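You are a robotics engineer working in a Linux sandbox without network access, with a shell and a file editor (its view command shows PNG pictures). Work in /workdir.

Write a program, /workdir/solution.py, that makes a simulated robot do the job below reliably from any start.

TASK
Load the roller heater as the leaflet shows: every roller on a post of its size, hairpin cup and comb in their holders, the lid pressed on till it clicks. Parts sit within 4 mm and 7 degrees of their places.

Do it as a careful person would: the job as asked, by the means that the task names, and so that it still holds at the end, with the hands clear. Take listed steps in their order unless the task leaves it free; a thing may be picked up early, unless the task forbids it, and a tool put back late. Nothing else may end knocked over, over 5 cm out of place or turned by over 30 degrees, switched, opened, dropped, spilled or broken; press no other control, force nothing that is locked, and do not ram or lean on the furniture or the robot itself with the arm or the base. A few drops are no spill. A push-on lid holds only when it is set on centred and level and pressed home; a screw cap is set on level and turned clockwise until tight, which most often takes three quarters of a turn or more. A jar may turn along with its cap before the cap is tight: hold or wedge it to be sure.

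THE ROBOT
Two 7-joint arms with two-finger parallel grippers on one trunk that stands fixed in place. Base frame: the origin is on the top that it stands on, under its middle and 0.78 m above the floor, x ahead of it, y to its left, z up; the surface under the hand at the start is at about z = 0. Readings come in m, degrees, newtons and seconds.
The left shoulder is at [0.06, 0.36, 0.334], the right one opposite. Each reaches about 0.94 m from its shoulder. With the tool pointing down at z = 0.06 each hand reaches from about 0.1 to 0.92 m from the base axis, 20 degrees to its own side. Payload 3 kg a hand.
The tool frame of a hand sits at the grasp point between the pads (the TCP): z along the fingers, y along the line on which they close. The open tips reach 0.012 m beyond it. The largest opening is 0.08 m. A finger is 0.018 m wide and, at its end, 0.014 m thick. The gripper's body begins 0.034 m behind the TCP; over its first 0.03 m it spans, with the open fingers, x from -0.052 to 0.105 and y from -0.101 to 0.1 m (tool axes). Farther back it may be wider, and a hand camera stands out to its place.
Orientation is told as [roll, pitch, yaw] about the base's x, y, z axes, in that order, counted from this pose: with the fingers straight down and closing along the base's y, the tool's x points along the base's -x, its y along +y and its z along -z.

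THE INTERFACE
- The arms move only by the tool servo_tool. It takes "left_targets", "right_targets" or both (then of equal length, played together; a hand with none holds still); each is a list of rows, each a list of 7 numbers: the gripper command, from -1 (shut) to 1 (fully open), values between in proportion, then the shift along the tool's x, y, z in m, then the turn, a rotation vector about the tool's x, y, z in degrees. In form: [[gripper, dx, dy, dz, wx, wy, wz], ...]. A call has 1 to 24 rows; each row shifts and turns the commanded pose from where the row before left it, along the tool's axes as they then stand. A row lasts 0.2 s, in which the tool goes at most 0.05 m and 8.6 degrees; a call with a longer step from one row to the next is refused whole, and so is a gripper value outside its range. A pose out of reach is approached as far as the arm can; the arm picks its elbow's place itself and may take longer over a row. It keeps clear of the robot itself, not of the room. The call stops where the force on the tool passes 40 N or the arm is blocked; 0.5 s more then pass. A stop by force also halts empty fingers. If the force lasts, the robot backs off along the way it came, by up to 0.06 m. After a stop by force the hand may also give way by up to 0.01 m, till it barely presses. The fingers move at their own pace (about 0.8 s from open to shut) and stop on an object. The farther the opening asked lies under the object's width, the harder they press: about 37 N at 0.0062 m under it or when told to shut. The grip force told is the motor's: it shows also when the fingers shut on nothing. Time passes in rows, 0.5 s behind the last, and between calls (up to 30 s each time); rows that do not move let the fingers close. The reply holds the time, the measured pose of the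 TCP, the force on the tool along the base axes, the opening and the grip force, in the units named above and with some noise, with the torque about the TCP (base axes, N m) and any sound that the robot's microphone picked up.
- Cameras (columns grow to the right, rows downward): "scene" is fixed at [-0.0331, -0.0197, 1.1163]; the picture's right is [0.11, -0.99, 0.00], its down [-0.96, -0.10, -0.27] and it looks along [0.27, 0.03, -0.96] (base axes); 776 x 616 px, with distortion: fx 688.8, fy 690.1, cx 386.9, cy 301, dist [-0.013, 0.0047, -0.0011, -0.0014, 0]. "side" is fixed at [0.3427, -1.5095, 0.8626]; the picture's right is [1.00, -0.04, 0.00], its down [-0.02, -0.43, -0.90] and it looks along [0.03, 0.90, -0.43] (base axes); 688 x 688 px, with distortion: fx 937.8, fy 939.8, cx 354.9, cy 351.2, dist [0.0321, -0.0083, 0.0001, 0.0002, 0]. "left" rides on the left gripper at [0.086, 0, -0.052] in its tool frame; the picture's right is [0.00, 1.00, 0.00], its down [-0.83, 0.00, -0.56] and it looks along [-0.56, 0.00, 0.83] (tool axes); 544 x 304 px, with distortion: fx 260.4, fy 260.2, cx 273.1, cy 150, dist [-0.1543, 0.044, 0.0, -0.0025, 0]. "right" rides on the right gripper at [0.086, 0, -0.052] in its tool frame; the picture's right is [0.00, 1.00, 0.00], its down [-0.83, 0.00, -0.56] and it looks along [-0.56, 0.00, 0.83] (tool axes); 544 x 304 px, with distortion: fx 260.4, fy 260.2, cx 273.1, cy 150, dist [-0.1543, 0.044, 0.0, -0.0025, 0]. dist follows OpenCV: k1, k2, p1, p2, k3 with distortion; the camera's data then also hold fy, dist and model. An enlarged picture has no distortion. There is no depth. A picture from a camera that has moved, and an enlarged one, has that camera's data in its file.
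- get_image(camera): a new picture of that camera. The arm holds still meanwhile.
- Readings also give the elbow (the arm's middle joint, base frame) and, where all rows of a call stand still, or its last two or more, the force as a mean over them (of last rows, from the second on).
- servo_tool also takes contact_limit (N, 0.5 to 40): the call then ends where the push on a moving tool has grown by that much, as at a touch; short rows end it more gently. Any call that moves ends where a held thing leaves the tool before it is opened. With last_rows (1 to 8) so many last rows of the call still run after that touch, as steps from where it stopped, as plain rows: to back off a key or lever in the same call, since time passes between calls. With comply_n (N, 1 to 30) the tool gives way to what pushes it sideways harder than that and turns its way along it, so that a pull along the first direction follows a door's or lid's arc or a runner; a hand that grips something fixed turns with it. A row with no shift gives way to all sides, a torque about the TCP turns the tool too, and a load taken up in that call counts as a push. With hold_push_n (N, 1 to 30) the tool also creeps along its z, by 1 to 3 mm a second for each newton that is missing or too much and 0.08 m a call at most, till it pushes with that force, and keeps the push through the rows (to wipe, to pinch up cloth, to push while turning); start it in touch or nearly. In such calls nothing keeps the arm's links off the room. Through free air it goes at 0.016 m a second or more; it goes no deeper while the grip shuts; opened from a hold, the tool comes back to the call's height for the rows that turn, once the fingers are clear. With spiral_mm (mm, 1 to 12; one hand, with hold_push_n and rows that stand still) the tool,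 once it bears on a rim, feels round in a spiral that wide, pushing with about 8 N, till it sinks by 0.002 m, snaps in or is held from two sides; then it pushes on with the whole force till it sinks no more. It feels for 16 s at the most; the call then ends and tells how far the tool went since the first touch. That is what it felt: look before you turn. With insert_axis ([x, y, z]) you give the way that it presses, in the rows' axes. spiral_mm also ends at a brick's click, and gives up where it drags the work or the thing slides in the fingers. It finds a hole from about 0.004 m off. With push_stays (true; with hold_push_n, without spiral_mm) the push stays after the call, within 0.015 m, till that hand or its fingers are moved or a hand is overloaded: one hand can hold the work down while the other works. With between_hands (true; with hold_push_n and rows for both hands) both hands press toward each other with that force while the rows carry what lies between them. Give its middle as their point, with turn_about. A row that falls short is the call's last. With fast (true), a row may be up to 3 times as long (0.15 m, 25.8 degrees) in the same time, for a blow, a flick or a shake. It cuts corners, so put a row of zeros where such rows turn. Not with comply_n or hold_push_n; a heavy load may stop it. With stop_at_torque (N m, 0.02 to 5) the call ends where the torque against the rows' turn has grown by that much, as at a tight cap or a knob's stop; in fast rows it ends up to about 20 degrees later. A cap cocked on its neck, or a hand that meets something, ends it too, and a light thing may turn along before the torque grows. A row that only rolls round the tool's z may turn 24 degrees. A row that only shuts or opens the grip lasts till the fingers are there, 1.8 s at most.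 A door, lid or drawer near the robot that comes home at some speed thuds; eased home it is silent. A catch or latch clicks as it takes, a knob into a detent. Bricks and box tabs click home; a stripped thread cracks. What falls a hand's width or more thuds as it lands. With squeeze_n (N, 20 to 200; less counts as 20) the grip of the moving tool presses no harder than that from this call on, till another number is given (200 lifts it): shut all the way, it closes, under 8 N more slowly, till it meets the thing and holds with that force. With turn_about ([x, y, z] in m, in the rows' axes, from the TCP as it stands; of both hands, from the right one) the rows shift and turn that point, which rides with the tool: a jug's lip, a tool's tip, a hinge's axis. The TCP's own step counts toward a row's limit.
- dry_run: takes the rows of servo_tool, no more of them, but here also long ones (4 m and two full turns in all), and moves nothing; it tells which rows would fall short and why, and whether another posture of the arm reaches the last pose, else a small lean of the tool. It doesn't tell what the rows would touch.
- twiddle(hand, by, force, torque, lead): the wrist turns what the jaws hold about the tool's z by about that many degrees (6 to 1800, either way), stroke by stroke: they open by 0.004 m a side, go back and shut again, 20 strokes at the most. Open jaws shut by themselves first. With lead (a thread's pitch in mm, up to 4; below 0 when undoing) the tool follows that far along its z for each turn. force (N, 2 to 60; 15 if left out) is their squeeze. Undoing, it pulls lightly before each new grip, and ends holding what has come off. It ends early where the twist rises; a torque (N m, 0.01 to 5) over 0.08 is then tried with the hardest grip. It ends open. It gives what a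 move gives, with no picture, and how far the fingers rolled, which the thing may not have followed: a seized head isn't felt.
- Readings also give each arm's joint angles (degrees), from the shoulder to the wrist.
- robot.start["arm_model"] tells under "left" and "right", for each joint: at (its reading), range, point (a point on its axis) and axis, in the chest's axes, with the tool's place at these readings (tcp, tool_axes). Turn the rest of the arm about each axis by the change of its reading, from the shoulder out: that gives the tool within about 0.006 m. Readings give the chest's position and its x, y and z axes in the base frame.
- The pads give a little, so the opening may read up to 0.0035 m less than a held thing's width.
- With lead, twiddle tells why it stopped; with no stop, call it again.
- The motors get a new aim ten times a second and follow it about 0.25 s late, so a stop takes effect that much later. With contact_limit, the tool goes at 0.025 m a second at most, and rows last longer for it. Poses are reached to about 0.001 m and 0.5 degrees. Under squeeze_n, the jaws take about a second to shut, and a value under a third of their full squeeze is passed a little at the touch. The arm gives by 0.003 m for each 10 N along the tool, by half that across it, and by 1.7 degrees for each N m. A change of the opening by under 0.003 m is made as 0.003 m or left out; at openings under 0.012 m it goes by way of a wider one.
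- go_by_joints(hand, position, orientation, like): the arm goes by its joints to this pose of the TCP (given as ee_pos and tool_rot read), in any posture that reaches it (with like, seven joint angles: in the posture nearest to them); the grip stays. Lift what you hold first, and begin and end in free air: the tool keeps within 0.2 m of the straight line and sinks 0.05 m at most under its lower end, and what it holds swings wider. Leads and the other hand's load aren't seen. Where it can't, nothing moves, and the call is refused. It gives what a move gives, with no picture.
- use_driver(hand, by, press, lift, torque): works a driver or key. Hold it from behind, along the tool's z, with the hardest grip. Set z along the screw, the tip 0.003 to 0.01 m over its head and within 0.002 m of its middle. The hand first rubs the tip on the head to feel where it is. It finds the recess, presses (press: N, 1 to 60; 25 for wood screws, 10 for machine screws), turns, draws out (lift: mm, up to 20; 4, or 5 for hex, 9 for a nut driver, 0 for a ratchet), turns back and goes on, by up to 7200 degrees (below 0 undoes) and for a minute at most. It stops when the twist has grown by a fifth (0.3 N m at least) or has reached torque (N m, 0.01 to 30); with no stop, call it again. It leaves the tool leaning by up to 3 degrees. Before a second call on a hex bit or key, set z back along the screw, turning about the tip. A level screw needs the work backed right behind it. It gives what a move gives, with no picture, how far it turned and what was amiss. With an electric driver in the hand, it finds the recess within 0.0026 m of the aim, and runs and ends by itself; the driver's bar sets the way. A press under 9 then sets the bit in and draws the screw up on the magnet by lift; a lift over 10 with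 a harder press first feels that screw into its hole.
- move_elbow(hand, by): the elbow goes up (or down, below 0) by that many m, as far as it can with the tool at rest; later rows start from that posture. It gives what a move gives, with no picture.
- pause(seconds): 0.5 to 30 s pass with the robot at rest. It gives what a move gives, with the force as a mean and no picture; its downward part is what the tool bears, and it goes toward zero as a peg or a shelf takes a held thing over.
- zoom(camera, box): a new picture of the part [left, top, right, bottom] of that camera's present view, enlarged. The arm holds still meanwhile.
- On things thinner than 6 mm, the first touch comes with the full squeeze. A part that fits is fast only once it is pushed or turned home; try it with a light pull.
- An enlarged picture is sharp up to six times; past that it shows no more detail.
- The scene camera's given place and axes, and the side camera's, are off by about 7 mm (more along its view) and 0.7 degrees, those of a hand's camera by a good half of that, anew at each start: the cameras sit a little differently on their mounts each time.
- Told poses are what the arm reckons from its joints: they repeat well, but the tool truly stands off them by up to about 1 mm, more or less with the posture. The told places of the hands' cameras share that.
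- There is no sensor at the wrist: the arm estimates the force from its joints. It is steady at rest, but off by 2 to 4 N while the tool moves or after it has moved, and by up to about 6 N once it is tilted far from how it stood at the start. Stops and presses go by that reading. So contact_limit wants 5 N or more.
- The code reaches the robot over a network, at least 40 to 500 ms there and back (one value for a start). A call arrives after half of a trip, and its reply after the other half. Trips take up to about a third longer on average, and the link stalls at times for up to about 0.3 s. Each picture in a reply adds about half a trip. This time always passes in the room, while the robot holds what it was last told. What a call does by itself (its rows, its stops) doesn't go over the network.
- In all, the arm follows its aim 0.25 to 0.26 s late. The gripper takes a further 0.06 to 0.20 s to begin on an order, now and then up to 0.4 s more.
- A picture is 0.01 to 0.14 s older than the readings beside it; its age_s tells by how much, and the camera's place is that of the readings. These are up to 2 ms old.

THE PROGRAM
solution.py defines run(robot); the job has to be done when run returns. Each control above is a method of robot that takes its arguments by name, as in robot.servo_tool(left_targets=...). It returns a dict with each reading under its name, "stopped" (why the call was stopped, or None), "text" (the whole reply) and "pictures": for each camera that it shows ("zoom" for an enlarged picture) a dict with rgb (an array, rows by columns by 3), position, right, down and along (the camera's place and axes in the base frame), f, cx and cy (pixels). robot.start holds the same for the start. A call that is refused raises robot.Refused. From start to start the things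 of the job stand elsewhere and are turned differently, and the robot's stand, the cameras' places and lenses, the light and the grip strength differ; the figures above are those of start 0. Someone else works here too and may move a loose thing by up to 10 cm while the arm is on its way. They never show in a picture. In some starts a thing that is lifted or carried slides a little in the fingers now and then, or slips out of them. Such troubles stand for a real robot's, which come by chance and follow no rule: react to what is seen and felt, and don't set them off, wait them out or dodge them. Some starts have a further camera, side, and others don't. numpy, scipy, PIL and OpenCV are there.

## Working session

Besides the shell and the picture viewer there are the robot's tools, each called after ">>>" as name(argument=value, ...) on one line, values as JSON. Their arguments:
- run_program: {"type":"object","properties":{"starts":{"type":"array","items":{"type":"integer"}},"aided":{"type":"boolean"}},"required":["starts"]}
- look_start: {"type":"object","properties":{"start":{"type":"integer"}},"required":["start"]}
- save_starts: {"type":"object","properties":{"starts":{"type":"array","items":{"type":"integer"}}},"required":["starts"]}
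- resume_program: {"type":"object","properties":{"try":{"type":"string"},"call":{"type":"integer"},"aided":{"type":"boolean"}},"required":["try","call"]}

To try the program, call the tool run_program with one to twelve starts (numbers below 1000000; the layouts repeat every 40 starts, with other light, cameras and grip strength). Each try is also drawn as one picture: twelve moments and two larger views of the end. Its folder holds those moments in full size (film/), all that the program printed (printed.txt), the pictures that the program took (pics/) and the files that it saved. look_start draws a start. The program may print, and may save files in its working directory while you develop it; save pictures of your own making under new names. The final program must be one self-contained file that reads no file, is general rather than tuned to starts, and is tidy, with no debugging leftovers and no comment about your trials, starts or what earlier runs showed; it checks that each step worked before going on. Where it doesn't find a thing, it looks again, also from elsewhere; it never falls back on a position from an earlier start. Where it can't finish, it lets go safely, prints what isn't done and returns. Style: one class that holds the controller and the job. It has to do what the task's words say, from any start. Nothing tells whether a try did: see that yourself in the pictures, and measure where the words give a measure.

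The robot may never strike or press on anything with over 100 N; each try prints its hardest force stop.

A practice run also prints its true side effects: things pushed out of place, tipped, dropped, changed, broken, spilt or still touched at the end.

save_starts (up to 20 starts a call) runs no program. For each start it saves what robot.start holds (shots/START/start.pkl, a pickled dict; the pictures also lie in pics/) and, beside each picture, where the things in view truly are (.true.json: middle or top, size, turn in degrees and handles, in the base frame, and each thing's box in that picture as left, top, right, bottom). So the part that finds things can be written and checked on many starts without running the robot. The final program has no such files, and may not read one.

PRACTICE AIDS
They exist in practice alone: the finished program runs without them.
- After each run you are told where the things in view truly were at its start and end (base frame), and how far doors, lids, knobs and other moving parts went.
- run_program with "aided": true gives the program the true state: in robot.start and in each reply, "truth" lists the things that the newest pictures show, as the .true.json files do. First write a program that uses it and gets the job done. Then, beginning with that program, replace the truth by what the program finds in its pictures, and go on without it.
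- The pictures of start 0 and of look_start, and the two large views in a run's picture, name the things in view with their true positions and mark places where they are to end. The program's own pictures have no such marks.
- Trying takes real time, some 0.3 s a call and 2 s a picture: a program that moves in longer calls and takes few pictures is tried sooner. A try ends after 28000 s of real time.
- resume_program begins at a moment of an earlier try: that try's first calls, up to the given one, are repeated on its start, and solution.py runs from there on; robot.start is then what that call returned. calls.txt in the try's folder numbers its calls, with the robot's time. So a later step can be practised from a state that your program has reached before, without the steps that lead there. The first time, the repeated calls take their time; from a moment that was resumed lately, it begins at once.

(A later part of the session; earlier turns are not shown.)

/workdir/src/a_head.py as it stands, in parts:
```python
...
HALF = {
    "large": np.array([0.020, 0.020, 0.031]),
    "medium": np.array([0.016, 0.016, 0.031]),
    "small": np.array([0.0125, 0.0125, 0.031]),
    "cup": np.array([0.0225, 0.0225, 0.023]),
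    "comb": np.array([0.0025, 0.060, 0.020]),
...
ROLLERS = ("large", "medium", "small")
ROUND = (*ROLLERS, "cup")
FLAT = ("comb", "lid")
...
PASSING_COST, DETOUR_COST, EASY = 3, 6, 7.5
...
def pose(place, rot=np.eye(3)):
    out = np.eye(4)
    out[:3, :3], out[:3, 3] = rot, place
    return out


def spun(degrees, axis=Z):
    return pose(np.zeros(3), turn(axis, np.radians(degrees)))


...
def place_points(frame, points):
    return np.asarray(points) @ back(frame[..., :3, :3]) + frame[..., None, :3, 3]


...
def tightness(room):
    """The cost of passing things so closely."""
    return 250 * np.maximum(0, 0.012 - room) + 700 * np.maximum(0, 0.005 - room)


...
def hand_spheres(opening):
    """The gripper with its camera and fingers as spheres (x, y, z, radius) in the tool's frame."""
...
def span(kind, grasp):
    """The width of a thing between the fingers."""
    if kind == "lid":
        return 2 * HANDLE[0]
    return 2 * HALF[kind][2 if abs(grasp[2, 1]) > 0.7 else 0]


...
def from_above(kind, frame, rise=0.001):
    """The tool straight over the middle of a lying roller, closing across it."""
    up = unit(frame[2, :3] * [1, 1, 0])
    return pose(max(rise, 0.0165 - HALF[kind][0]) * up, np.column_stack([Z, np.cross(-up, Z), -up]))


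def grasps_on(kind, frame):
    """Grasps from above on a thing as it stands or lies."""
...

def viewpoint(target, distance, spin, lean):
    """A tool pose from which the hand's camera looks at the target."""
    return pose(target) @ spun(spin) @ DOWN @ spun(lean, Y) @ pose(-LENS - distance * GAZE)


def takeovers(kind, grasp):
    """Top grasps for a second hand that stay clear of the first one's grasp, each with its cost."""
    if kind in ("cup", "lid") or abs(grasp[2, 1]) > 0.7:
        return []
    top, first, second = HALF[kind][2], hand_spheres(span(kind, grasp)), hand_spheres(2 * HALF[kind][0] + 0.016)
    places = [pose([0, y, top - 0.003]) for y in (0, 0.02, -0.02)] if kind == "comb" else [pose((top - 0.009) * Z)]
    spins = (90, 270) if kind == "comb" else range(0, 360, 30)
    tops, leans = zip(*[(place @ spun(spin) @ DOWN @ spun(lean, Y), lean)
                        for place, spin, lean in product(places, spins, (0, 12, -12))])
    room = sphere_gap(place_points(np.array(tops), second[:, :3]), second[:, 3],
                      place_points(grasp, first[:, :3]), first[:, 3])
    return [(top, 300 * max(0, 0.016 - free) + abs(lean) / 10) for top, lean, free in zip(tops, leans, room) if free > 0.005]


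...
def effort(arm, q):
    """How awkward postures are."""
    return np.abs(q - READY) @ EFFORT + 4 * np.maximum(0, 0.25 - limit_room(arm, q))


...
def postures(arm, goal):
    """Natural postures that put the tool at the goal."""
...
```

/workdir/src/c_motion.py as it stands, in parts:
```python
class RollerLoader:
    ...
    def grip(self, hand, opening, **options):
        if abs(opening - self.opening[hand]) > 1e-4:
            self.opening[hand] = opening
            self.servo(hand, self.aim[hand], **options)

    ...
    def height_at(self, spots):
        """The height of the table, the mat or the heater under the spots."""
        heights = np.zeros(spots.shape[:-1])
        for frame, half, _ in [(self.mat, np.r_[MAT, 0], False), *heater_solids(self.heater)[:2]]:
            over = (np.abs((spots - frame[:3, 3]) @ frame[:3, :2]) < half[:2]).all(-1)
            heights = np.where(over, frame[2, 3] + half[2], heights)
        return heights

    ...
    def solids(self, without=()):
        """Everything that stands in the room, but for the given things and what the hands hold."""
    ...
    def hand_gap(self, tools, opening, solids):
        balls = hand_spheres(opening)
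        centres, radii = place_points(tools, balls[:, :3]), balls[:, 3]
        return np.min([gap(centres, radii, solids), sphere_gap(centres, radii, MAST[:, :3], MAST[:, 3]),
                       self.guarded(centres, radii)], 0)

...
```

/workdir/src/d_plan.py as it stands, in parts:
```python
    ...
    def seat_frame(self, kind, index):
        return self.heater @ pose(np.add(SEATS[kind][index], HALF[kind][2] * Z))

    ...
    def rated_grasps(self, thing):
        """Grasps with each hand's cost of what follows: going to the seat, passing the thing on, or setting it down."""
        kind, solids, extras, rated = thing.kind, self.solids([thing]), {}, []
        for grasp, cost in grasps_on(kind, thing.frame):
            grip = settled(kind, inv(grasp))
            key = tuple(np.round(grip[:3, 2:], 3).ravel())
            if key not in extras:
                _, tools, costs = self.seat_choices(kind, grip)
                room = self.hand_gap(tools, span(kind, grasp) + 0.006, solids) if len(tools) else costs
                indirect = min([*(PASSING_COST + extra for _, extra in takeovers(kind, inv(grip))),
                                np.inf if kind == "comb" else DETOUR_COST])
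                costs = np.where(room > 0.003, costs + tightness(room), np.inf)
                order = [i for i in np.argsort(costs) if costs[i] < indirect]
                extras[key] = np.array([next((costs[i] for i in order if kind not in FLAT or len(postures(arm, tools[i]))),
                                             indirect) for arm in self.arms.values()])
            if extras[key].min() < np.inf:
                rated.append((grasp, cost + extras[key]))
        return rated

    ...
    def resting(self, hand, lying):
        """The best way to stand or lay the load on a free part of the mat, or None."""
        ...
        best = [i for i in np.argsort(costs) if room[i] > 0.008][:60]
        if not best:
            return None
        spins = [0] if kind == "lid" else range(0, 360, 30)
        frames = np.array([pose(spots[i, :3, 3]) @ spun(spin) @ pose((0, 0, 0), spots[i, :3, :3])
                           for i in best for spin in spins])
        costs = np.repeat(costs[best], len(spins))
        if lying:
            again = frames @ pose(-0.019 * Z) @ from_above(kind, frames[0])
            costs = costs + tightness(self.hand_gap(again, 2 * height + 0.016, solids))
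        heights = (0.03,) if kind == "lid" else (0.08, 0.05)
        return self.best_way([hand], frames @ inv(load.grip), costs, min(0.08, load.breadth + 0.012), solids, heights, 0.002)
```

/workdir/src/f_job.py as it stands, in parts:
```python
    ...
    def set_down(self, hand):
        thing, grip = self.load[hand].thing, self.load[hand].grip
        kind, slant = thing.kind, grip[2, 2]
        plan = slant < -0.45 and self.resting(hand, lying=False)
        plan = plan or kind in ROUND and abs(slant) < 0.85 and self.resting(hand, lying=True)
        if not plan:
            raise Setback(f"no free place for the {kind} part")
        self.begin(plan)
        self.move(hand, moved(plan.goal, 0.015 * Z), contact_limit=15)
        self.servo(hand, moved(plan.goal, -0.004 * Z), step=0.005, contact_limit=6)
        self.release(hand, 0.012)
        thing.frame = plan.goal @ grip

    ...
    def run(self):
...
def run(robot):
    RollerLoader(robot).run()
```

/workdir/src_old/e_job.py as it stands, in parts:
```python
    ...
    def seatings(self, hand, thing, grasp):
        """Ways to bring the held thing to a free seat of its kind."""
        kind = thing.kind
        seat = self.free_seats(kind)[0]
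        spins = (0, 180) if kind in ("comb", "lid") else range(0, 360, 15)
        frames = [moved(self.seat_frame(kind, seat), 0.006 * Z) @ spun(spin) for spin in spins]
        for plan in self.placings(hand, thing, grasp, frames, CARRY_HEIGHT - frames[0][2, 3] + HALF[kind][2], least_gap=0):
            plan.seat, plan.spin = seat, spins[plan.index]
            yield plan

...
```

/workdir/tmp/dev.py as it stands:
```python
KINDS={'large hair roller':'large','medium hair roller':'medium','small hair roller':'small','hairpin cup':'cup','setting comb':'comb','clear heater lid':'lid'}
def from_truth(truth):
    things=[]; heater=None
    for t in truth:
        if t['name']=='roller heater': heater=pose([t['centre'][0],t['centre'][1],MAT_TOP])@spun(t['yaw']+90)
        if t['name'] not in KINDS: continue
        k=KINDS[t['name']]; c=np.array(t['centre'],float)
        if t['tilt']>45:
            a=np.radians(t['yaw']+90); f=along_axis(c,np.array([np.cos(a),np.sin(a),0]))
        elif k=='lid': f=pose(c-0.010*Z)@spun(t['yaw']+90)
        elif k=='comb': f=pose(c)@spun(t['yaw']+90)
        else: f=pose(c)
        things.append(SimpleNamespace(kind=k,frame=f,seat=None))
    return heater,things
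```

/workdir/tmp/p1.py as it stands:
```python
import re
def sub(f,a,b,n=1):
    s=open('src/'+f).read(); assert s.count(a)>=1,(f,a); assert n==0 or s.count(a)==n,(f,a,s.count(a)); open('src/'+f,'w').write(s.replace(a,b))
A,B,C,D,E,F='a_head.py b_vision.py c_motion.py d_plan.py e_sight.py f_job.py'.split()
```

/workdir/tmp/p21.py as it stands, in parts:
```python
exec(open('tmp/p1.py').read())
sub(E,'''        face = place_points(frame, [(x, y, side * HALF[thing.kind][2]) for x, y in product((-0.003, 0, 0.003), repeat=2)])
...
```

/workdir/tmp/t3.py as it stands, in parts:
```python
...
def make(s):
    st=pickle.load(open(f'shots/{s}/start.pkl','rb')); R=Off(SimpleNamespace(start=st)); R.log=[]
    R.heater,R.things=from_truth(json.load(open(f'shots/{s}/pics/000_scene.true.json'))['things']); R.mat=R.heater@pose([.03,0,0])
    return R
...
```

>>> run_program(starts=[36,37,38,39], aided=true)

```text
start 36: the program ran to its end; ended at 475 s after 267 calls; force stops 0; side effects: none; picture: runs/026_start36/film.png
truly, at the start (base frame, m): roller heater middle [0.331, 0.001, 0.052], turned -92.0 degrees; large hair roller middle [0.235, -0.335, 0.04], turned -92.0 degrees; large hair roller middle [0.312, -0.193, 0.04], turned -92.0 degrees; large hair roller middle [0.381, -0.267, 0.04], turned -92.0 degrees; large hair roller middle [0.456, -0.198, 0.04], turned -92.0 degrees; medium hair roller middle [0.24, -0.191, 0.04], turned -92.0 degrees; medium hair roller middle [0.307, -0.337, 0.04], turned -92.0 degrees; medium hair roller middle [0.453, -0.27, 0.04], turned -92.0 degrees; small hair roller middle [0.271, -0.419, 0.04], turned 2.0 degrees; small hair roller middle [0.309, -0.265, 0.04], turned -92.0 degrees; small hair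 roller middle [0.384, -0.196, 0.04], turned -92.0 degrees; hairpin cup middle [0.379, -0.339, 0.032], turned -92.0 degrees; setting comb middle [0.256, 0.284, 0.029], turned -92.0 degrees; clear heater lid middle [0.402, 0.301, 0.062], turned -92.0 degrees; leaflet middle [0.66, -0.01, 0.133], turned -90.0 degrees; iron heat dial middle [0.495, -0.535, 0.085], turned to 0.0 degrees (shut 0.0, open 270.0)
truly, at the end (base frame, m): roller heater middle [0.331, 0.001, 0.052], turned -92.0 degrees; large hair roller middle [0.235, -0.335, 0.04], turned -92.0 degrees; large hair roller middle [0.312, -0.193, 0.04], turned -92.0 degrees; large hair roller middle [0.381, -0.267, 0.04], turned -92.0 degrees; large hair roller middle [0.456, -0.198, 0.04], turned -92.0 degrees; medium hair roller middle [0.24, -0.191, 0.04], turned -92.0 degrees; medium hair roller middle [0.302, -0.337, 0.04], turned -91.0 degrees; medium hair roller middle [0.453, -0.27, 0.04], turned -92.0 degrees; small hair roller middle [0.271, -0.419, 0.04], turned 2.0 degrees; small hair roller middle [0.309, -0.265, 0.04], turned -92.0 degrees; small hair roller middle [0.384, -0.196, 0.04], turned -92.0 degrees; hairpin cup middle [0.435, -0.351, 0.031], turned -180.0 degrees; setting comb middle [0.257, 0.284, 0.029], turned -92.0 degrees; clear heater lid middle [0.466, 0.309, 0.061], turned -92.0 degrees; green felt board middle [0.361, 0.0, 0.011], turned -92.0 degrees
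truly, parts that move: iron heat dial turns from 0 (shut) to 270 (open) degrees: 0 at the start, 0 to 0 on the way, 0 at the end
The cup dropped [([0.35, -0.305, 0.031], -104.0, 90)]
The cup ends [([0.435, -0.351, 0.031], -180.0, 90)] [None]
The comb dropped [([0.257, 0.284, 0.029], -92.0, 0)]

start 37: the program ran to its end; ended at 308 s after 140 calls; force stops 0; side effects: none; picture: runs/026_start37/film.png
truly, at the start (base frame, m): roller heater middle [0.345, 0.09, 0.052], turned -90.0 degrees; large hair roller middle [0.26, -0.249, 0.04], turned -90.0 degrees; large hair roller middle [0.332, -0.105, 0.04], turned -90.0 degrees; large hair roller middle [0.404, -0.177, 0.04], turned -90.0 degrees; large hair roller middle [0.157, -0.148, 0.02], turned -87.0 degrees; medium hair roller middle [0.168, 0.072, 0.016], turned -94.0 degrees; medium hair roller middle [0.451, -0.333, 0.04], turned -90.0 degrees; medium hair roller middle [0.476, -0.177, 0.04], turned -90.0 degrees; small hair roller middle [0.293, -0.343, 0.04], turned 124.0 degrees; small hair roller middle [0.169, -0.053, 0.012], turned 84.0 degrees; small hair roller middle [0.404, -0.105, 0.04], turned -90.0 degrees; hairpin cup middle [0.404, -0.249, 0.032], turned -90.0 degrees; setting comb middle [0.26, 0.37, 0.029], turned -90.0 degrees; clear heater lid middle [0.405, 0.392, 0.062], turned -90.0 degrees; iron heat dial middle [0.495, -0.435, 0.085], turned to 0.0 degrees (shut 0.0, open 270.0); leaflet middle [0.66, 0.09, 0.133], turned -90.0 degrees
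truly, at the end (base frame, m): roller heater middle [0.345, 0.09, 0.052], turned -90.0 degrees; large hair roller middle [0.26, -0.249, 0.04], turned -90.0 degrees; large hair roller middle [0.332, -0.105, 0.04], turned -90.0 degrees; large hair roller middle [0.405, -0.179, 0.04], turned -88.0 degrees; large hair roller middle [0.157, -0.148, 0.02], turned -87.0 degrees; medium hair roller middle [0.168, 0.072, 0.016], turned -94.0 degrees; medium hair roller middle [0.451, -0.333, 0.04], turned -90.0 degrees; medium hair roller middle [0.476, -0.177, 0.04], turned -90.0 degrees; small hair roller middle [0.293, -0.343, 0.04], turned 124.0 degrees; small hair roller middle [0.169, -0.053, 0.012], turned 84.0 degrees; small hair roller middle [0.404, -0.105, 0.04], turned -90.0 degrees; hairpin cup middle [0.337, 0.004, 0.073], turned -92.0 degrees; setting comb middle [0.26, 0.37, 0.029], turned -90.0 degrees; clear heater lid middle [0.469, 0.374, 0.062], turned -90.0 degrees; green felt board middle [0.375, 0.09, 0.011], turned -90.0 degrees
truly, parts that move: iron heat dial turns from 0 (shut) to 270 (open) degrees: 0 at the start, 0 to 0 on the way, 0 at the end; case lid turns from 0 (shut) to 102 (open) degrees: 102 at the start, 102 to 102 on the way, 102 at the end
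The cup dropped [([0.397, -0.225, 0.032], -107.0, 0)]
The cup ends [([0.337, 0.004, 0.073], -92.0, 0)] [0]
The comb dropped [([0.26, 0.37, 0.029], -90.0, 0)]

start 38: the program ran to its end; ended at 467 s after 262 calls; force stops 0; side effects: none; picture: runs/026_start38/film.png
truly, at the start (base frame, m): roller heater middle [0.345, -0.01, 0.052], turned -90.0 degrees; large hair roller middle [0.26, -0.349, 0.04], turned -90.0 degrees; large hair roller middle [0.332, -0.205, 0.04], turned -90.0 degrees; large hair roller middle [0.404, -0.277, 0.04], turned -90.0 degrees; large hair roller middle [0.476, -0.205, 0.04], turned -90.0 degrees; medium hair roller middle [0.17, -0.226, 0.016], turned -85.0 degrees; medium hair roller middle [0.164, -0.07, 0.016], turned 89.0 degrees; medium hair roller middle [0.476, -0.277, 0.04], turned -90.0 degrees; small hair roller middle [0.327, -0.431, 0.04], turned 68.0 degrees; small hair roller middle [0.332, -0.277, 0.04], turned -90.0 degrees; small hair roller middle [0.445, -0.438, 0.04], turned 43.0 degrees; hairpin cup middle [0.404, -0.349, 0.032], turned -90.0 degrees; setting comb middle [0.26, 0.27, 0.029], turned -90.0 degrees; clear heater lid middle [0.405, 0.292, 0.062], turned -90.0 degrees; leaflet middle [0.66, -0.01, 0.133], turned -90.0 degrees; iron heat dial middle [0.495, -0.535, 0.085], turned to 0.0 degrees (shut 0.0, open 270.0)
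truly, at the end (base frame, m): roller heater middle [0.345, -0.01, 0.052], turned -90.0 degrees; large hair roller middle [0.26, -0.349, 0.04], turned -90.0 degrees; large hair roller middle [0.332, -0.205, 0.04], turned -90.0 degrees; large hair roller middle [0.403, -0.277, 0.04], turned -91.0 degrees; large hair roller middle [0.476, -0.205, 0.04], turned -90.0 degrees; medium hair roller middle [0.17, -0.226, 0.016], turned -85.0 degrees; medium hair roller middle [0.164, -0.07, 0.016], turned 89.0 degrees; medium hair roller middle [0.495, -0.261, 0.04], turned -68.0 degrees; small hair roller middle [0.327, -0.431, 0.04], turned 68.0 degrees; small hair roller middle [0.332, -0.277, 0.04], turned -90.0 degrees; small hair roller middle [0.445, -0.438, 0.04], turned 43.0 degrees; hairpin cup middle [0.389, -0.364, 0.032], turned 179.0 degrees; setting comb middle [0.26, 0.27, 0.029], turned -90.0 degrees; clear heater lid middle [0.464, 0.295, 0.062], turned -90.0 degrees; green felt board middle [0.375, -0.01, 0.011], turned -90.0 degrees
truly, parts that move: iron heat dial turns from 0 (shut) to 270 (open) degrees: 0 at the start, 0 to 0 on the way, 0 at the end
The cup dropped [([0.447, -0.297, 0.031], -53.0, 90)]
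The cup ends [([0.389, -0.364, 0.032], 179.0, 90)] [None]
The comb dropped [([0.26, 0.27, 0.029], -90.0, 0)]

start 39: the program ran to its end; ended at 464 s after 272 calls; force stops 0; side effects: none; picture: runs/026_start39/film.png
truly, at the start (base frame, m): roller heater middle [0.345, 0.09, 0.052], turned -90.0 degrees; large hair roller middle [0.26, -0.249, 0.04], turned -90.0 degrees; large hair roller middle [0.332, -0.105, 0.04], turned -90.0 degrees; large hair roller middle [0.404, -0.177, 0.04], turned -90.0 degrees; large hair roller middle [0.476, -0.105, 0.04], turned -90.0 degrees; medium hair roller middle [0.26, -0.105, 0.04], turned -90.0 degrees; medium hair roller middle [0.411, -0.343, 0.04], turned -128.0 degrees; medium hair roller middle [0.476, -0.177, 0.04], turned -90.0 degrees; small hair roller middle [0.26, -0.177, 0.04], turned -90.0 degrees; small hair roller middle [0.196, -0.018, 0.031], turned -32.0 degrees; small hair roller middle [0.198, 0.152, 0.031], turned -24.0 degrees; hairpin cup middle [0.404, -0.249, 0.032], turned -90.0 degrees; setting comb middle [0.26, 0.37, 0.029], turned -90.0 degrees; clear heater lid middle [0.405, 0.392, 0.062], turned -90.0 degrees; iron heat dial middle [0.495, -0.435, 0.085], turned to 0.0 degrees (shut 0.0, open 270.0); leaflet middle [0.66, 0.09, 0.133], turned -90.0 degrees
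truly, at the end (base frame, m): roller heater middle [0.345, 0.09, 0.052], turned -90.0 degrees; large hair roller middle [0.26, -0.249, 0.04], turned -90.0 degrees; large hair roller middle [0.332, -0.105, 0.04], turned -90.0 degrees; large hair roller middle [0.404, -0.177, 0.04], turned -90.0 degrees; large hair roller middle [0.476, -0.105, 0.04], turned -90.0 degrees; medium hair roller middle [0.26, -0.105, 0.04], turned -90.0 degrees; medium hair roller middle [0.411, -0.343, 0.04], turned -128.0 degrees; medium hair roller middle [0.476, -0.177, 0.04], turned -90.0 degrees; small hair roller middle [0.26, -0.177, 0.04], turned -90.0 degrees; small hair roller middle [0.196, -0.018, 0.031], turned -32.0 degrees; small hair roller middle [0.198, 0.152, 0.031], turned -24.0 degrees; hairpin cup middle [0.463, -0.263, 0.031], turned 149.0 degrees; setting comb middle [0.26, 0.369, 0.029], turned -90.0 degrees; clear heater lid middle [0.464, 0.376, 0.062], turned -90.0 degrees; green felt board middle [0.375, 0.09, 0.011], turned -90.0 degrees
truly, parts that move: iron heat dial turns from 0 (shut) to 270 (open) degrees: 0 at the start, 0 to 0 on the way, 0 at the end; case lid turns from 0 (shut) to 102 (open) degrees: 102 at the start, 102 to 102 on the way, 102 at the end
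The cup dropped [([0.338, -0.262, 0.032], -77.0, 90)]
The cup ends [([0.463, -0.263, 0.031], 149.0, 90)] [None]
The comb dropped [([0.26, 0.369, 0.029], -90.0, 0)]
```

```bash
cd /workdir; grep -vE "^  #|SNAP" runs/026_start36/log.txt | cut -c1-170 | head -60; grep -vE "^  #|SNAP" runs/026_start39/log.txt | cut -c1-170 | head -40
```

```text
CALIB 9 [0.3312 0.0016 0.009 ] [ 0.0001 -0.0002 -2.1973] mat [0.0299 0.003  0.    ] {'scene': array([1.0195, 1.0001, 0.9804]), 'right': array([1.0543, 0.9927, 0.953 ]), '
SURVEY shots 14 17 missing {} seated 0
TAKE cup [ 0.377 -0.339  0.032]  right 2.2 0.0093 
  SIGHT cup moved [1.7 0.4 0.2] err [-0.3  0.4  0.2] [1. 1.]
  SIGHT cup moved [-0.  -0.1  0.4] err [-0.4  0.3  0.6] [0.96 1.  ]
The cup dropped [([0.35, -0.305, 0.031], -104.0, 90)]
  GONE cup [ 0.3786 -0.3387  0.0326] None 0.0 err [ 28.6 -33.7   1.6]
SURVEY shots 21 24 missing {} seated 0
TAKE cup [ 0.3495 -0.3048  0.0315] lying left 11.2 0.006 
  SIGHT cup moved [ 1.  -1.3 -0. ] err [ 0.5 -1.1  0.5] [0.96 0.84]
  SIGHT cup moved [ 0.1 -0.2 -0. ] err [ 0.6 -1.3  0.5] [0.92 0.78]
SETDOWN
SURVEY shots 28 31 missing {} seated 0
TAKE cup [ 0.3756 -0.3471  0.0315] lying right 7.8 0.015 
  SIGHT cup moved [ 2.2 -0.7  0. ] err [ 0.8 -0.8  0.5] [0.99 1.  ]
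  SIGHT cup moved [-0.1 -0.1 -0. ] err [ 0.7 -0.9  0.5] [1. 1.]
SETDOWN
SURVEY shots 34 37 missing {} seated 0
TAKE cup [ 0.418  -0.3693  0.0315] lying left 8.2 0.0169 
  SIGHT cup moved [ 2.1 -0.7 -0. ] err [0.1 1.  0.5] [1. 1.]
  SIGHT cup moved [-0.2  0.  -0. ] err [-0.1  1.   0.5] [1. 1.]
SETDOWN
SURVEY shots 40 43 missing {} seated 0
TAKE cup [ 0.4178 -0.3696  0.0315] lying right 8.1 0.0124 
  SIGHT cup moved [ 1. -0.  0.] err [-1.1  1.4  0.5] [1. 1.]
  SIGHT cup moved [ 0.1  0.  -0. ] err [-1.   1.4  0.5] [1. 1.]
SETDOWN
SURVEY shots 46 49 missing {} seated 0
TAKE cup [ 0.4329 -0.3689  0.0315] lying right 7.7 0.018 
  SIGHT cup moved [1.7 0.6 0. ] err [-0.4  0.7  0.5] [1. 1.]
  SIGHT cup moved [0.1 0.  0. ] err [-0.3  0.7  0.5] [1. 1.]
SETDOWN
SURVEY shots 52 55 missing {} seated 0
TAKE cup [ 0.4321 -0.3688  0.0315] lying right 7.5 0.0128 
  SIGHT cup moved [ 2.  -0.7  0. ] err [0.2 0.4 0.5] [1. 1.]
  SIGHT cup moved [ 0.1 -0.3  0. ] err [0.3 0.1 0.5] [1. 1.]
SETDOWN
SURVEY shots 58 61 missing {} seated 0
TAKE cup [ 0.433  -0.3689  0.0315] lying right 7.7 0.0145 
  SIGHT cup moved [ 1.3 -1.1  0. ] err [ 0.3 -0.   0.5] [1. 1.]
  SIGHT cup moved [-0.1 -0.3  0. ] err [ 0.2 -0.3  0.5] [1. 1.]
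SETDOWN
The cup ends [([0.435, -0.351, 0.031], -180.0, 90)] [None]
SURVEY shots 65 68 missing {} seated 0
TAKE lid [0.4027 0.3005 0.0513]  right 5.1 0.0905 aside
  SIGHT lid moved [-1.6  2.   0.7] err [-1.   1.6 -0.1] [1.   0.75]
  SIGHT lid moved [-0.1 -0.1  0.7] err [-1.   1.4  0.6] [0.95 0.65]
SETDOWN
SURVEY shots 71 74 missing {} seated 0
TAKE comb [0.2579 0.2838 0.0291]  right 2.1 0.0246 
  SIGHT comb moved [-1.4  0.   0. ] err [ 0.5 -0.1  0.1] [1. 1.]
  SIGHT comb moved [-0.7  0.  -0. ] err [-0.2 -0.1  0.1] [1. 1.]
The comb dropped [([0.257, 0.284, 0.029], -92.0, 0)]
CALIB 10 [0.3448 0.0895 0.009 ] [ 0.0001 -0.      0.0091] mat [ 0.028  -0.0026  0.    ] {'scene': array([0.987 , 0.9986, 1.0145]), 'right': array([0.9164, 1.0108, 1.0728]
SURVEY shots 15 18 missing {} seated 0
TAKE cup [ 0.4038 -0.2496  0.032 ]  right 0.8 0.0176 
  SIGHT cup moved [-0.1  0.3  0.2] err [-0.3 -0.3  0.2] [1. 1.]
  SIGHT cup moved [-0.  -0.1 -0.1] err [-0.3 -0.4  0.1] [1. 1.]
The cup dropped [([0.338, -0.262, 0.032], -77.0, 90)]
  GONE cup [ 0.4037 -0.2494  0.0321] None 0.0 err [65.7 12.6  0.1]
SURVEY shots 22 25 missing {} seated 0
TAKE cup [ 0.335  -0.2626  0.0315] lying left 7.5 0.0129 
  SIGHT cup moved [3.3 1.2 0. ] err [ 0.3  0.6 -0.5] [1. 1.]
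  SIGHT cup moved [ 0.  -0.1  0. ] err [ 0.3  0.5 -0.5] [0.98 1.  ]
SETDOWN
SURVEY shots 29 32 missing {} seated 0
TAKE cup [ 0.4533 -0.2639  0.0315] lying left 7.2 0.0113 
  SIGHT cup moved [-0.   0.2  0. ] err [ 0.2  0.4 -0.5] [1. 1.]
  SIGHT cup moved [ 0.2 -0.2  0. ] err [ 0.4  0.2 -0.5] [1. 1.]
SETDOWN
SURVEY shots 35 38 missing {} seated 0
TAKE cup [ 0.3566 -0.2625  0.0315] lying right 7.8 0.0103 
  SIGHT cup moved [ 0.6 -0.2  0. ] err [-0.8 -0.6 -0.5] [1. 1.]
  SIGHT cup moved [ 0.2 -0.1  0. ] err [-0.7 -0.8 -0.5] [1. 1.]
SETDOWN
SURVEY shots 41 44 missing {} seated 0
TAKE cup [ 0.4618 -0.263   0.0315] lying right 7.2 0.0151 
  SIGHT cup moved [-1.   0.3 -0. ] err [-1.1  0.3 -0.5] [1. 1.]
  SIGHT cup moved [-0.2  0.3  0. ] err [-1.3  0.6 -0.5] [1. 1.]
SETDOWN
SURVEY shots 47 50 missing {} seated 0
TAKE cup [ 0.4107 -0.2683  0.0315] lying right 6.8 0.0139 
  SIGHT cup moved [-0.5  0.6  0. ] err [ 0.2  0.3 -0.5] [1. 1.]
  SIGHT cup moved [-0.   0.2  0. ] err [ 0.2  0.5 -0.5] [1. 1.]
SETDOWN
SURVEY shots 53 56 missing {} seated 0
TAKE cup [ 0.3583 -0.2624  0.0315] lying left 7.1 0.0184 
  SIGHT cup moved [ 0.3  0.3 -0. ] err [ 0.6 -1.1  0.5] [1. 1.]
  SIGHT cup moved [0.2 0.2 0. ] err [ 0.8 -0.9  0.5] [1. 1.]
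SETDOWN
SURVEY shots 59 62 missing {} seated 0
TAKE cup [ 0.4624 -0.2642  0.0315] lying left 8.0 0.0129 
  SIGHT cup moved [-0.2  0.3 -0. ] err [-0.8  1.   0.5] [1. 1.]
```

```bash
cd /workdir; cat > tmp/p22.py <<'E'
exec(open('tmp/p1.py').read())
sub(A,'''    if kind in ("cup", "lid") or abs''','''    if kind == "lid" or abs''')
E
python tmp/p22.py; cat > tmp/t4.py <<'E'
__name__='x'; exec(open('tmp/t3.py').read())
for s in map(int,sys.argv[1:]):
    R=make(s); t0=time.time(); rng=np.random.default_rng(s)
    for k in ROLLERS:
        for i,t in enumerate([t for t in R.things if t.kind==k]): t.seat=i; t.frame=R.seat_frame(k,i)
    R.things=[t for t in R.things if t.kind not in FLAT]
    cup=[t for t in R.things if t.kind=='cup'][0]; p=cup.frame[:3,3]+np.r_[rng.uniform(-.1,.06),rng.uniform(-.08,.08),0]; p[2]=R.height_at(p)+.0225
    cup.frame=pose(p)@spun(rng.uniform(0,360))@spun(90,Y)
    R.run(); print(s,cup.seat,'t %.0f'%(time.time()-t0),' '.join(R.log)[:900],flush=True)
E
OMP_NUM_THREADS=1 timeout 500 python tmp/t4.py 0 1 2 3 4 5 6 7 2>&1 | grep -v "^Not loaded"
```

```text
0 0 t 36 
  cup [ 0.411 -0.273] LY  l c9.3 gap 25 room 73 lean 0 off [-0.007  0.     0.   ] | SETDOWN [ 0.348 -0.188  0.036] 
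  cup [ 0.348 -0.188] LY  l c6.0 gap 22 room 30 lean 36 off [-0.001  0.    -0.011] | SETDOWN [ 0.348 -0.188  0.036] 
  cup [ 0.348 -0.188] LY  r c5.2 gap 22 room 93 lean 36 off [-0.001  0.    -0.011] | SETDOWN [ 0.348 -0.188  0.036] 
  cup [ 0.348 -0.188] LY  r c4.7 gap 22 room 59 lean 36 off [-0.001  0.    -0.011] | SETDOWN [ 0.348 -0.188  0.036] 
  cup [ 0.348 -0.188] LY  r c4.8 gap 22 room 73 lean 36 off [-0.001  0.    -0.011] 
      MEET 5.6 [ 0.315 -0.003  0.246] [-0.606  0.794  0.04 ] [38, 12, -13, 142, 81, 100, 2] [50, -20, -4, 160, -83, 4, 2] | seat lift 0 l c2.9 gap 12 room 77 lean 12
1 0 t 7 
  cup [ 0.386 -0.277] LY  l c6.7 gap 18 room 25 lean 27 off [-0.001  0.    -0.011] 
      MEET 5.3 [ 0.335 -0.066  0.241] [-0.57  -0.82  -0.047] [21, 15, 13, 135, 86, 85, 42] [46, -30, 1, 168, 48, 21, 12] | seat lift 0 r c0.7 gap 11 room 70 lean 0
2 0 t 6 
  cup [ 0.346 -0.281] LY  l c4.7 gap 18 room 53 lean 27 off [-0.001  0.    -0.011] 
      MEET 5.0 [0.358 0.097 0.251] [ 0.37  -0.611 -0.7  ] [24, -13, -8, 169, -67, -30, 42] [5, 17, 31, 125, 67, 75, -8] | seat lift 0 r c0.8 gap 11 room 70 lean 0
3 0 t 15 
  cup [ 0.315 -0.286] LY  l c4.8 gap 18 room 40 lean 27 off [-0.001  0.    -0.011] | SETDOWN [ 0.372 -0.195  0.036] 
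  cup [ 0.372 -0.195] LY  l c4.7 gap 22 room 75 lean 27 off [-0.001 -0.    -0.011] 
      MEET 5.9 [0.386 0.103 0.241] [-0.499 -0.811 -0.305] [15, 3, -3, 142, 65, 86, -146] [63, 6, 0, 151, 26, -29, 40] | seat lift 0 r c1.6 gap 12 room 79 lean 12
4 0 t 14 
  cup [ 0.394 -0.289] LY  l c5.9 gap 18 room 30 lean 27 off [-0.001  0.    -0.011] | SETDOWN [ 0.388 -0.282  0.036] 
  cup [ 0.388 -0.282] LY  l c4.9 gap 22 room 44 lean 27 off [-0.001  0.    -0.011] 
      MEET 3.8 [ 0.245 -0.058  0.242] [ 0.365 -0.462 -0.808] [25, -17, 45, 164, 0, -6, 22] [24, -4, -3, 156, 69, 91, 88] | seat lift 0 r c0.9 gap 11 room 70 lean 0
5 0 t 8 
  cup [ 0.433 -0.15 ] LY  r c5.5 gap 18 room 25 lean 27 off [-0.001  0.    -0.011] 
      MEET 5.2 [ 0.376 -0.021  0.246] [-0.503  0.777 -0.378] [19, 3, 6, 139, 70, 77, 32] [17, -8, 30, 165, -10, -29, -117] | seat lift 0 l c1.0 gap 10 room 70 lean 0
6 0 t 11 
  cup [ 0.39  -0.324] LY  l c7.1 gap 19 room 38 lean 0 off [-0.001  0.     0.011] | SETDOWN [ 0.39  -0.31   0.036] 
  cup [ 0.39 -0.31] LY  r c6.6 gap 22 room 80 lean 45 off [-0.001 -0.     0.011] | seat lift 0.005 r c11.0 gap 3 room 70 lean 45
7 0 t 26 
  cup [ 0.404 -0.185] LY  r c5.3 gap 18 room 37 lean 36 off [-0.001  0.    -0.011] | SETDOWN [ 0.405 -0.18   0.036] 
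  cup [ 0.405 -0.18 ] LY  r c4.5 gap 22 room 35 lean 36 off [-0.001  0.    -0.011] | SETDOWN [ 0.405 -0.18   0.035] 
  cup [ 0.405 -0.18 ] LY  r c5.0 gap 22 room 35 lean 36 off [-0.001  0.    -0.011] 
      MEET 6.2 [0.308 0.115 0.241] [ 0.15   0.611 -0.777] [50, 1, 21, 140, 86, 3, 80] [0, 0, 2, 161, 77, 97, -47] | seat lift 0 l c2.1 gap 12 room 77 lean 12
```

```bash
cd /workdir; cat > tmp/p23.py <<'E'
exec(open('tmp/p1.py').read())
sub(A,'''    if kind == "lid" or abs''','''    if kind in ("cup", "lid") or abs''')
sub(A,'''def viewpoint(''','''def can_stand(kind, grasp):
    """Whether a thing can be stood on its foot with this grasp."""
    balls = hand_spheres(span(kind, grasp))
    return grasp[2, 2] < -0.45 and (place_points(grasp, balls[:, :3])[:, 2] - balls[:, 3]).min() > 0.002 - HALF[kind][2]


def viewpoint(''')
sub(D,'''                indirect = min([*(PASSING_COST + extra for _, extra in takeovers(kind, inv(grip))),
                                np.inf if kind == "comb" else DETOUR_COST])
''','''                futile = kind == "cup" and not can_stand(kind, inv(grip))
                indirect = min([*(PASSING_COST + extra for _, extra in takeovers(kind, inv(grip))),
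                                np.inf if kind == "comb" else DETOUR_COST + 4 * futile])
''')
sub(F,'''        kind, slant = thing.kind, grip[2, 2]
        plan = slant < -0.45 and self.resting(hand, lying=False)
        plan = plan or kind in ROUND and abs(slant) < 0.85 and''','''        kind = thing.kind
        plan = can_stand(kind, inv(grip)) and self.resting(hand, lying=False)
        plan = plan or kind in ROUND and abs(grip[2, 2]) < 0.85 and''')
E
python tmp/p23.py; OMP_NUM_THREADS=1 timeout 500 python tmp/t4.py 0 1 2 3 4 5 6 7 8 9 10 11 2>&1 | grep -v "^Not loaded"
```

```text
0 0 t 7 
  cup [ 0.411 -0.273] LY  l c9.3 gap 25 room 73 lean 0 off [-0.007  0.     0.   ] | SETDOWN [ 0.348 -0.188  0.036] 
  cup [ 0.348 -0.188] LY  r c6.3 gap 22 room 60 lean 45 off [-0.001  0.     0.011] | seat lift 0.005 r c10.9 gap 3 room 72 lean 45
1 0 t 6 
  cup [ 0.386 -0.277] LY  r c6.5 gap 12 room 32 lean 45 off [-0.001  0.     0.011] | seat lift 0.005 r c11.2 gap 3 room 72 lean 45
2 0 t 9 
  cup [ 0.346 -0.281] LY  r c10.5 gap 10 room 62 lean 45 off [-0.007  0.     0.   ] | SETDOWN [ 0.42  -0.24   0.036] 
  cup [ 0.42 -0.24] LY  r c8.4 gap 22 room 54 lean 27 off [-0.001  0.001  0.011] | SETDOWN [ 0.36  -0.24   0.036] 
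  cup [ 0.36 -0.24]   l c1.6 gap 34 room 46 lean 0 | seat lift 0 l c1.5 gap 8 room 69 lean 0
3 0 t 13 
  cup [ 0.315 -0.286] LY  l c11.3 gap 19 room 41 lean 0 off [-0.001  0.    -0.011] | SETDOWN [ 0.312 -0.255  0.036] 
  cup [ 0.312 -0.255] LY  l c9.6 gap 29 room 47 lean 0 off [-0.007 -0.     0.   ] | SETDOWN [ 0.312 -0.255  0.036] 
  cup [ 0.312 -0.255] LY  r c7.7 gap 22 room 80 lean 45 off [-0.001 -0.     0.011] | seat lift 0.005 r c11.0 gap 3 room 72 lean 45
4 0 t 10 
  cup [ 0.394 -0.289] LY  r c9.6 gap 18 room 99 lean 0 off [-0.007  0.     0.   ] | SETDOWN [ 0.388 -0.222  0.036] 
  cup [ 0.388 -0.222] LY  r c8.8 gap 19 room 65 lean 27 off [-0.001 -0.     0.011] | SETDOWN [ 0.343 -0.262  0.036] 
  cup [ 0.343 -0.262]   l c1.6 gap 34 room 28 lean 0 | seat lift 0 l c1.6 gap 9 room 69 lean 0
5 0 t 18 
  cup [ 0.433 -0.15 ] LY  l c7.9 gap 18 room 71 lean 45 off [-0.001  0.     0.011] | SETDOWN [ 0.405 -0.13   0.036] 
  cup [ 0.405 -0.13 ] LY  l c6.9 gap 22 room 39 lean 45 off [-0.001 -0.     0.011] | SETDOWN [ 0.3   -0.11   0.036] 
  cup [ 0.3  -0.11] LY  l c6.7 gap 22 room 56 lean 45 off [-0.001 -0.     0.011] | SETDOWN [ 0.3   -0.11   0.036] 
  cup [ 0.3  -0.11] LY  r c6.7 gap 16 room 80 lean 45 off [-0.001 -0.     0.011] | seat lift 0.005 r c10.4 gap 6 room 16 lean 45
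6 0 t 3 
  cup [ 0.39  -0.324] LY  l c8.0 gap 18 room 34 lean 45 off [-0.001  0.     0.011] | seat lift 0.005 l c11.3 gap 3 room 72 lean 45
7 0 t 3 
  cup [ 0.404 -0.185] LY  r c8.6 gap 18 room 15 lean 45 off [-0.001  0.     0.011] | seat lift 0.005 r c11.0 gap 3 room 72 lean 45
8 0 t 5 
  cup [ 0.364 -0.162] LY  r c7.2 gap 18 room 39 lean 45 off [-0.001  0.     0.011] | seat lift 0.005 r c10.9 gap 3 room 72 lean 45
9 0 t 20 
  cup [ 0.443 -0.333] LY  r c9.3 gap 19 room 75 lean 0 off [-0.007  0.     0.   ] | SETDOWN [ 0.45  -0.31   0.036] 
  cup [ 0.45 -0.31] LY  r c9.1 gap 18 room 96 lean 0 off [-0.007  0.     0.   ] | SETDOWN [ 0.45  -0.31   0.036] 
  cup [ 0.45 -0.31] LY  r c9.1 gap 21 room 96 lean 0 off [-0.007  0.     0.   ] | SETDOWN [ 0.45  -0.31   0.036] 
  cup [ 0.45 -0.31] LY  r c9.1 gap 18 room 96 lean 0 off [-0.007  0.     0.   ] | SETDOWN [ 0.45  -0.31   0.036] 
  cup [ 0.45 -0.31] LY  r c9.1 gap 21 room 96 lean 0 off [-0.007  0.     0.   ] | SETDOWN [ 0.45  -0.31   0.036] 
  cup [ 0.45 -0.31] LY  r c9.1 gap 18 room 96 lean 0 off [-0.007  0.     0.   ] | SETDOWN [ 0.45  -0.31   0.036] 
  cup [ 0.45 -0.31] LY  r c9.1 gap 21 room 96 lean 0 off [-0.007 -0.     0.   ] | SETDOWN [ 0.405 -0.23   0.036] 
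  cup [ 0.405 -0.23 ] LY  r c8.8 gap 22 room 20 lean 45 off [-0.001 -0.     0.011] | seat lift 0.00
10 0 t 10 
  cup [ 0.457 -0.296] LY  r c11.0 gap 19 room 68 lean 0 off [-0.001  0.    -0.011] | SETDOWN [ 0.45  -0.24   0.036] 
  cup [ 0.45 -0.24] LY  l c8.2 gap 19 room 65 lean 27 off [-0.001  0.     0.011] | SETDOWN [ 0.45  -0.22   0.036] 
  cup [ 0.45 -0.22]   r c1.2 gap 34 room 107 lean 0 | seat lift 0 r c1.3 gap 9 room 69 lean 0
11 0 t 10 
  cup [ 0.325 -0.199] LY  l c9.3 gap 25 room 54 lean 0 off [-0.007  0.     0.   ] | SETDOWN [ 0.33  -0.19   0.036] 
  cup [ 0.33 -0.19] LY  l c8.5 gap 22 room 46 lean 27 off [-0.001 -0.     0.011] | SETDOWN [ 0.33  -0.19   0.036] 
  cup [ 0.33 -0.19]   l c1.6 gap 34 room 59 lean 0 | seat lift 0 l c1.5 gap 8 room 69 lean 0
```

```bash
cd /workdir; cat > tmp/p24.py <<'E'
exec(open('tmp/p1.py').read())
sub(D,'''                futile = kind == "cup" and not can_stand(kind, inv(grip))
                indirect = min([*(PASSING_COST + extra for _, extra in takeovers(kind, inv(grip))),
                                np.inf if kind == "comb" else DETOUR_COST + 4 * futile])
''','''                indirect = min([*(PASSING_COST + extra for _, extra in takeovers(kind, inv(grip))),
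                                np.inf if kind == "comb" else DETOUR_COST])
''')
sub(D,'''        kind, solids, extras, rated = thing.kind, self.solids([thing]), {}, []
''','''        kind, solids, extras, rated = thing.kind, self.solids([thing]), {}, []
        if kind == "cup" and abs(thing.frame[2, 2]) < 0.7:
            return [(grasp, cost + (PASSING_COST if can_stand(kind, grasp) else 2 * DETOUR_COST))
                    for grasp, cost in grasps_on(kind, thing.frame)]
''')
sub(D,'''            again = frames @ pose(-0.019 * Z) @ from_above(kind, frames[0])
            costs = costs + tightness(self.hand_gap(again, 2 * height + 0.016, solids))
''','''            again = pose(-0.019 * Z) @ from_above(kind, frames[0])
            if kind == "cup":
                again = next(grasp for grasp, _ in grasps_on(kind, frames[0]) if can_stand(kind, grasp))
                costs += [min(effort(arm, postures(arm, tool)).min(initial=9) for arm in self.arms.values())
                          for tool in frames @ again]
            costs += tightness(self.hand_gap(frames @ again, 2 * height + 0.016, solids))
''')
E
python tmp/p24.py; OMP_NUM_THREADS=1 timeout 550 python tmp/t4.py $(seq 0 19) 2>&1 | grep -v "^Not loaded"
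```

```text
0 0 t 4 
  cup [ 0.411 -0.273] LY  r c7.3 gap 10 room 63 lean 29 off [-0.004  0.001  0.011] | SETDOWN [ 0.409 -0.247  0.036] 
  cup [ 0.409 -0.247]   r c1.2 gap 15 room 99 lean 0 | seat lift 0 r c1.3 gap 9 room 69 lean 0
1 0 t 6 
  cup [ 0.386 -0.277] LY  l c5.9 gap 10 room 47 lean 27 off [-0.001  0.     0.011] | SETDOWN [ 0.315 -0.28   0.036] 
  cup [ 0.315 -0.28 ]   l c2.0 gap 34 room 37 lean 0 | seat lift 0 l c1.7 gap 9 room 69 lean 0
2 0 t 11 
  cup [ 0.346 -0.281] LY  r c10.5 gap 10 room 62 lean 45 off [-0.007  0.     0.   ] | SETDOWN [ 0.435 -0.24   0.036] 
  cup [ 0.435 -0.24 ] LY  r c8.6 gap 5 room 3 lean 36 off [-0.001  0.001 -0.007] | SETDOWN [ 0.435 -0.24   0.036] 
  cup [ 0.435 -0.24 ]   r c1.3 gap 34 room 115 lean 0 | seat lift 0 r c1.3 gap 9 room 69 lean 0
3 0 t 10 
  cup [ 0.315 -0.286] LY  l c13.3 gap 19 room 41 lean 0 off [-0.001  0.    -0.011] | SETDOWN [ 0.282 -0.195  0.036] 
  cup [ 0.282 -0.195] LY  l c5.9 gap 22 room 24 lean 27 off [-0.001 -0.     0.011] | SETDOWN [ 0.282 -0.195  0.036] 
  cup [ 0.282 -0.195]   l c1.6 gap 34 room 40 lean 0 | seat lift 0 l c1.5 gap 8 room 69 lean 0
4 0 t 13 
  cup [ 0.394 -0.289] LY  r c9.6 gap 18 room 99 lean 0 off [-0.007  0.     0.   ] | SETDOWN [ 0.388 -0.202  0.036] 
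  cup [ 0.388 -0.202] LY  r c9.0 gap 4 room 7 lean 36 off [-0.001 -0.    -0.007] | SETDOWN [ 0.358 -0.242  0.036] 
  cup [ 0.358 -0.242]   l c1.5 gap 34 room 43 lean 0 | seat lift 0 l c1.6 gap 9 room 69 lean 0
5 0 t 6 
  cup [ 0.433 -0.15 ] LY  l c5.7 gap 18 room 57 lean 27 off [-0.001  0.     0.011] | SETDOWN [ 0.435 -0.15   0.036] 
  cup [ 0.435 -0.15 ]   r c1.2 gap 34 room 121 lean 0 | seat lift 0 r c1.4 gap 9 room 69 lean 0
6 0 t 6 
  cup [ 0.39  -0.324] LY  l c5.1 gap 18 room 31 lean 27 off [-0.001  0.     0.011] | SETDOWN [ 0.36  -0.31   0.036] 
  cup [ 0.36 -0.31]   l c2.0 gap 35 room 42 lean 0 | seat lift 0 l c1.6 gap 9 room 69 lean 0
7 0 t 6 
  cup [ 0.404 -0.185] LY  r c5.8 gap 18 room 83 lean 27 off [-0.001  0.     0.011] | SETDOWN [ 0.345 -0.18   0.036] 
  cup [ 0.345 -0.18 ]   l c1.5 gap 34 room 77 lean 0 | seat lift 0 l c1.5 gap 8 room 69 lean 0
8 0 t 10 
  cup [ 0.364 -0.162] LY  r c9.1 gap 25 room 120 lean 0 off [-0.007  0.     0.   ] | SETDOWN [ 0.292 -0.151  0.036] 
  cup [ 0.292 -0.151] LY  l c6.1 gap 21 room 26 lean 27 off [-0.001  0.     0.011] | SETDOWN [ 0.292 -0.151  0.036] 
  cup [ 0.292 -0.151]   l c1.5 gap 34 room 83 lean 0 | seat lift 0 l c1.6 gap 8 room 69 lean 0
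9 0 t 8 
  cup [ 0.443 -0.333] LY  r c9.3 gap 19 room 75 lean 0 off [-0.007  0.     0.   ] | SETDOWN [ 0.45  -0.31   0.036] 
  cup [ 0.45 -0.31] LY  r c9.1 gap 4 room 7 lean 36 off [-0.001  0.    -0.007] | SETDOWN [ 0.42  -0.31   0.036] 
  cup [ 0.42 -0.31]   r c1.4 gap 14 room 99 lean 0 | seat lift 0 r c1.3 gap 9 room 69 lean 0
10 0 t 10 
  cup [ 0.457 -0.296] LY  r c13.0 gap 19 room 68 lean 0 off [-0.001  0.    -0.011] | SETDOWN [ 0.45  -0.24   0.036] 
  cup [ 0.45 -0.24] LY  r c8.9 gap 5 room 27 lean 38 off [-0.004  0.001 -0.007] | SETDOWN [ 0.45  -0.24   0.036] 
  cup [ 0.45 -0.24]   r c1.3 gap 34 room 107 lean 0 | seat lift 0 r c1.3 gap 9 room 69 lean 0
11 0 t 5 
  cup [ 0.325 -0.199] LY  l c7.5 gap 13 room 12 lean 27 off [-0.001  0.     0.011] | SETDOWN [ 0.33  -0.11   0.036] 
  cup [ 0.33 -0.11]   l c1.4 gap 34 room 123 lean 0 | seat lift 0 l c1.5 gap 8 room 69 lean 0
12 0 t 5 
  cup [ 0.344 -0.178] LY  l c6.9 gap 7 room 51 lean 36 off [-0.001  0.    -0.007] | SETDOWN [ 0.3   -0.16   0.036] 
  cup [ 0.3  -0.16]   l c1.6 gap 34 room 73 lean 0 | seat lift 0 l c1.5 gap 8 room 69 lean 0
13 0 t 6 
  cup [ 0.435 -0.184] LY  r c5.7 gap 18 room 78 lean 27 off [-0.001  0.     0.011] | SETDOWN [ 0.386 -0.192  0.036] 
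  cup [ 0.386 -0.192]   r c1.2 gap 34 room 129 lean 0 | seat lift 0 r c1.4 gap 9 room 69 lean 0
14 0 t 50 
  cup [ 0.395 -0.314] LY  l c11.4 gap 6 room 31 lean 9 off [-0.007  0.     0.   ] | SETDOWN [ 0.411 -0.265  0.036] 
  cup [ 0.411 -0.265] LY  r c9.2 gap 29 room 105 lean 0 off [-0.007 -0.001  0.   ] | SETDOWN [ 0.414 -0.205  0.036] 
  cup [ 0.414 -0.205] LY  r c9.0 gap 29 room 105 lean 0 off [-0.007 -0.001  0.   ] | SETDOWN [ 0.409 -0.305  0.036] 
  cup [ 0.409 -0.305] LY  r c9.3 gap 16 room 96 lean 0 off [-0.007 -0.001  0.   ] | SETDOWN [ 0.414 -0.205  0.036] 
  cup [ 0.414 -0.205] LY  r c9.0 gap 29 room 105 lean 0 off [-0.007 -0.001  0.   ] | SETDOWN [ 0.409 -0.305  0.036] 
  cup [ 0.409 -0.305] LY  r c9.3 gap 16 room 96 lean 0 off [-0.007 -0.001  0.   ] | SETDOWN [ 0.414 -0.205  0.036] 
  cup [ 0.414 -0.205] LY  r c9.0 gap 29 room 105 lean 0 off [-0.007 -0.001  0.   ] | SETDOWN [ 0.414 -0.205  0.036] 
  cup [ 0.414 -0.205] LY  l c7.8 gap 7 room 10 lean 36 off [-0.001 -0.    -0.007] |
15 0 t 6 
  cup [ 0.42  -0.288] LY  l c4.8 gap 18 room 53 lean 27 off [-0.001  0.     0.011] | SETDOWN [ 0.453 -0.291  0.036] 
  cup [ 0.453 -0.291]   r c1.3 gap 34 room 107 lean 0 | seat lift 0 r c1.4 gap 9 room 69 lean 0
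16 0 t 6 
  cup [ 0.395 -0.26 ] LY  l c5.3 gap 18 room 81 lean 27 off [-0.001  0.     0.011] | SETDOWN [ 0.33  -0.26   0.036] 
  cup [ 0.33 -0.26]   l c2.0 gap 34 room 29 lean 0 | seat lift 0 l c1.5 gap 8 room 69 lean 0
17 0 t 18 
  cup [ 0.439 -0.303] LY  r c9.4 gap 19 room 60 lean 0 off [-0.007  0.     0.   ] | SETDOWN [ 0.45  -0.26   0.036] 
  cup [ 0.45 -0.26] LY  r c9.1 gap 18 room 96 lean 0 off [-0.007 -0.     0.   ] | SETDOWN [ 0.45  -0.16   0.036] 
  cup [ 0.45 -0.16] LY  r c9.0 gap 4 room 7 lean 36 off [-0.001  0.    -0.007] | SETDOWN [ 0.42  -0.2    0.036] 
  cup [ 0.42 -0.2 ]   l c1.4 gap 34 room 110 lean 0 | seat lift 0 l c1.5 gap 8 room 69 lean 0
18 0 t 6 
  cup [ 0.368 -0.214] LY  l c4.8 gap 18 room 73 lean 27 off [-0.001  0.     0.011] | SETDOWN [ 0.36  -0.22   0.036] 
  cup [ 0.36 -0.22]   l c1.6 gap 34 room 57 lean 0 | seat lift 0 l c1.5 gap 8 room 69 lean 0
19 0 t 6 
  cup [ 0.371 -0.181] LY  l c8.4 gap 4 room 41 lean 36 off [-0.001  0.    -0.007] | SETDOWN [ 0.3   -0.16   0.036] 
  cup [ 0.3  -0.16]   l c1.6 gap 34 room 72 lean 0 | seat lift 0 l c1.5 gap 8 room 69 lean 0
```

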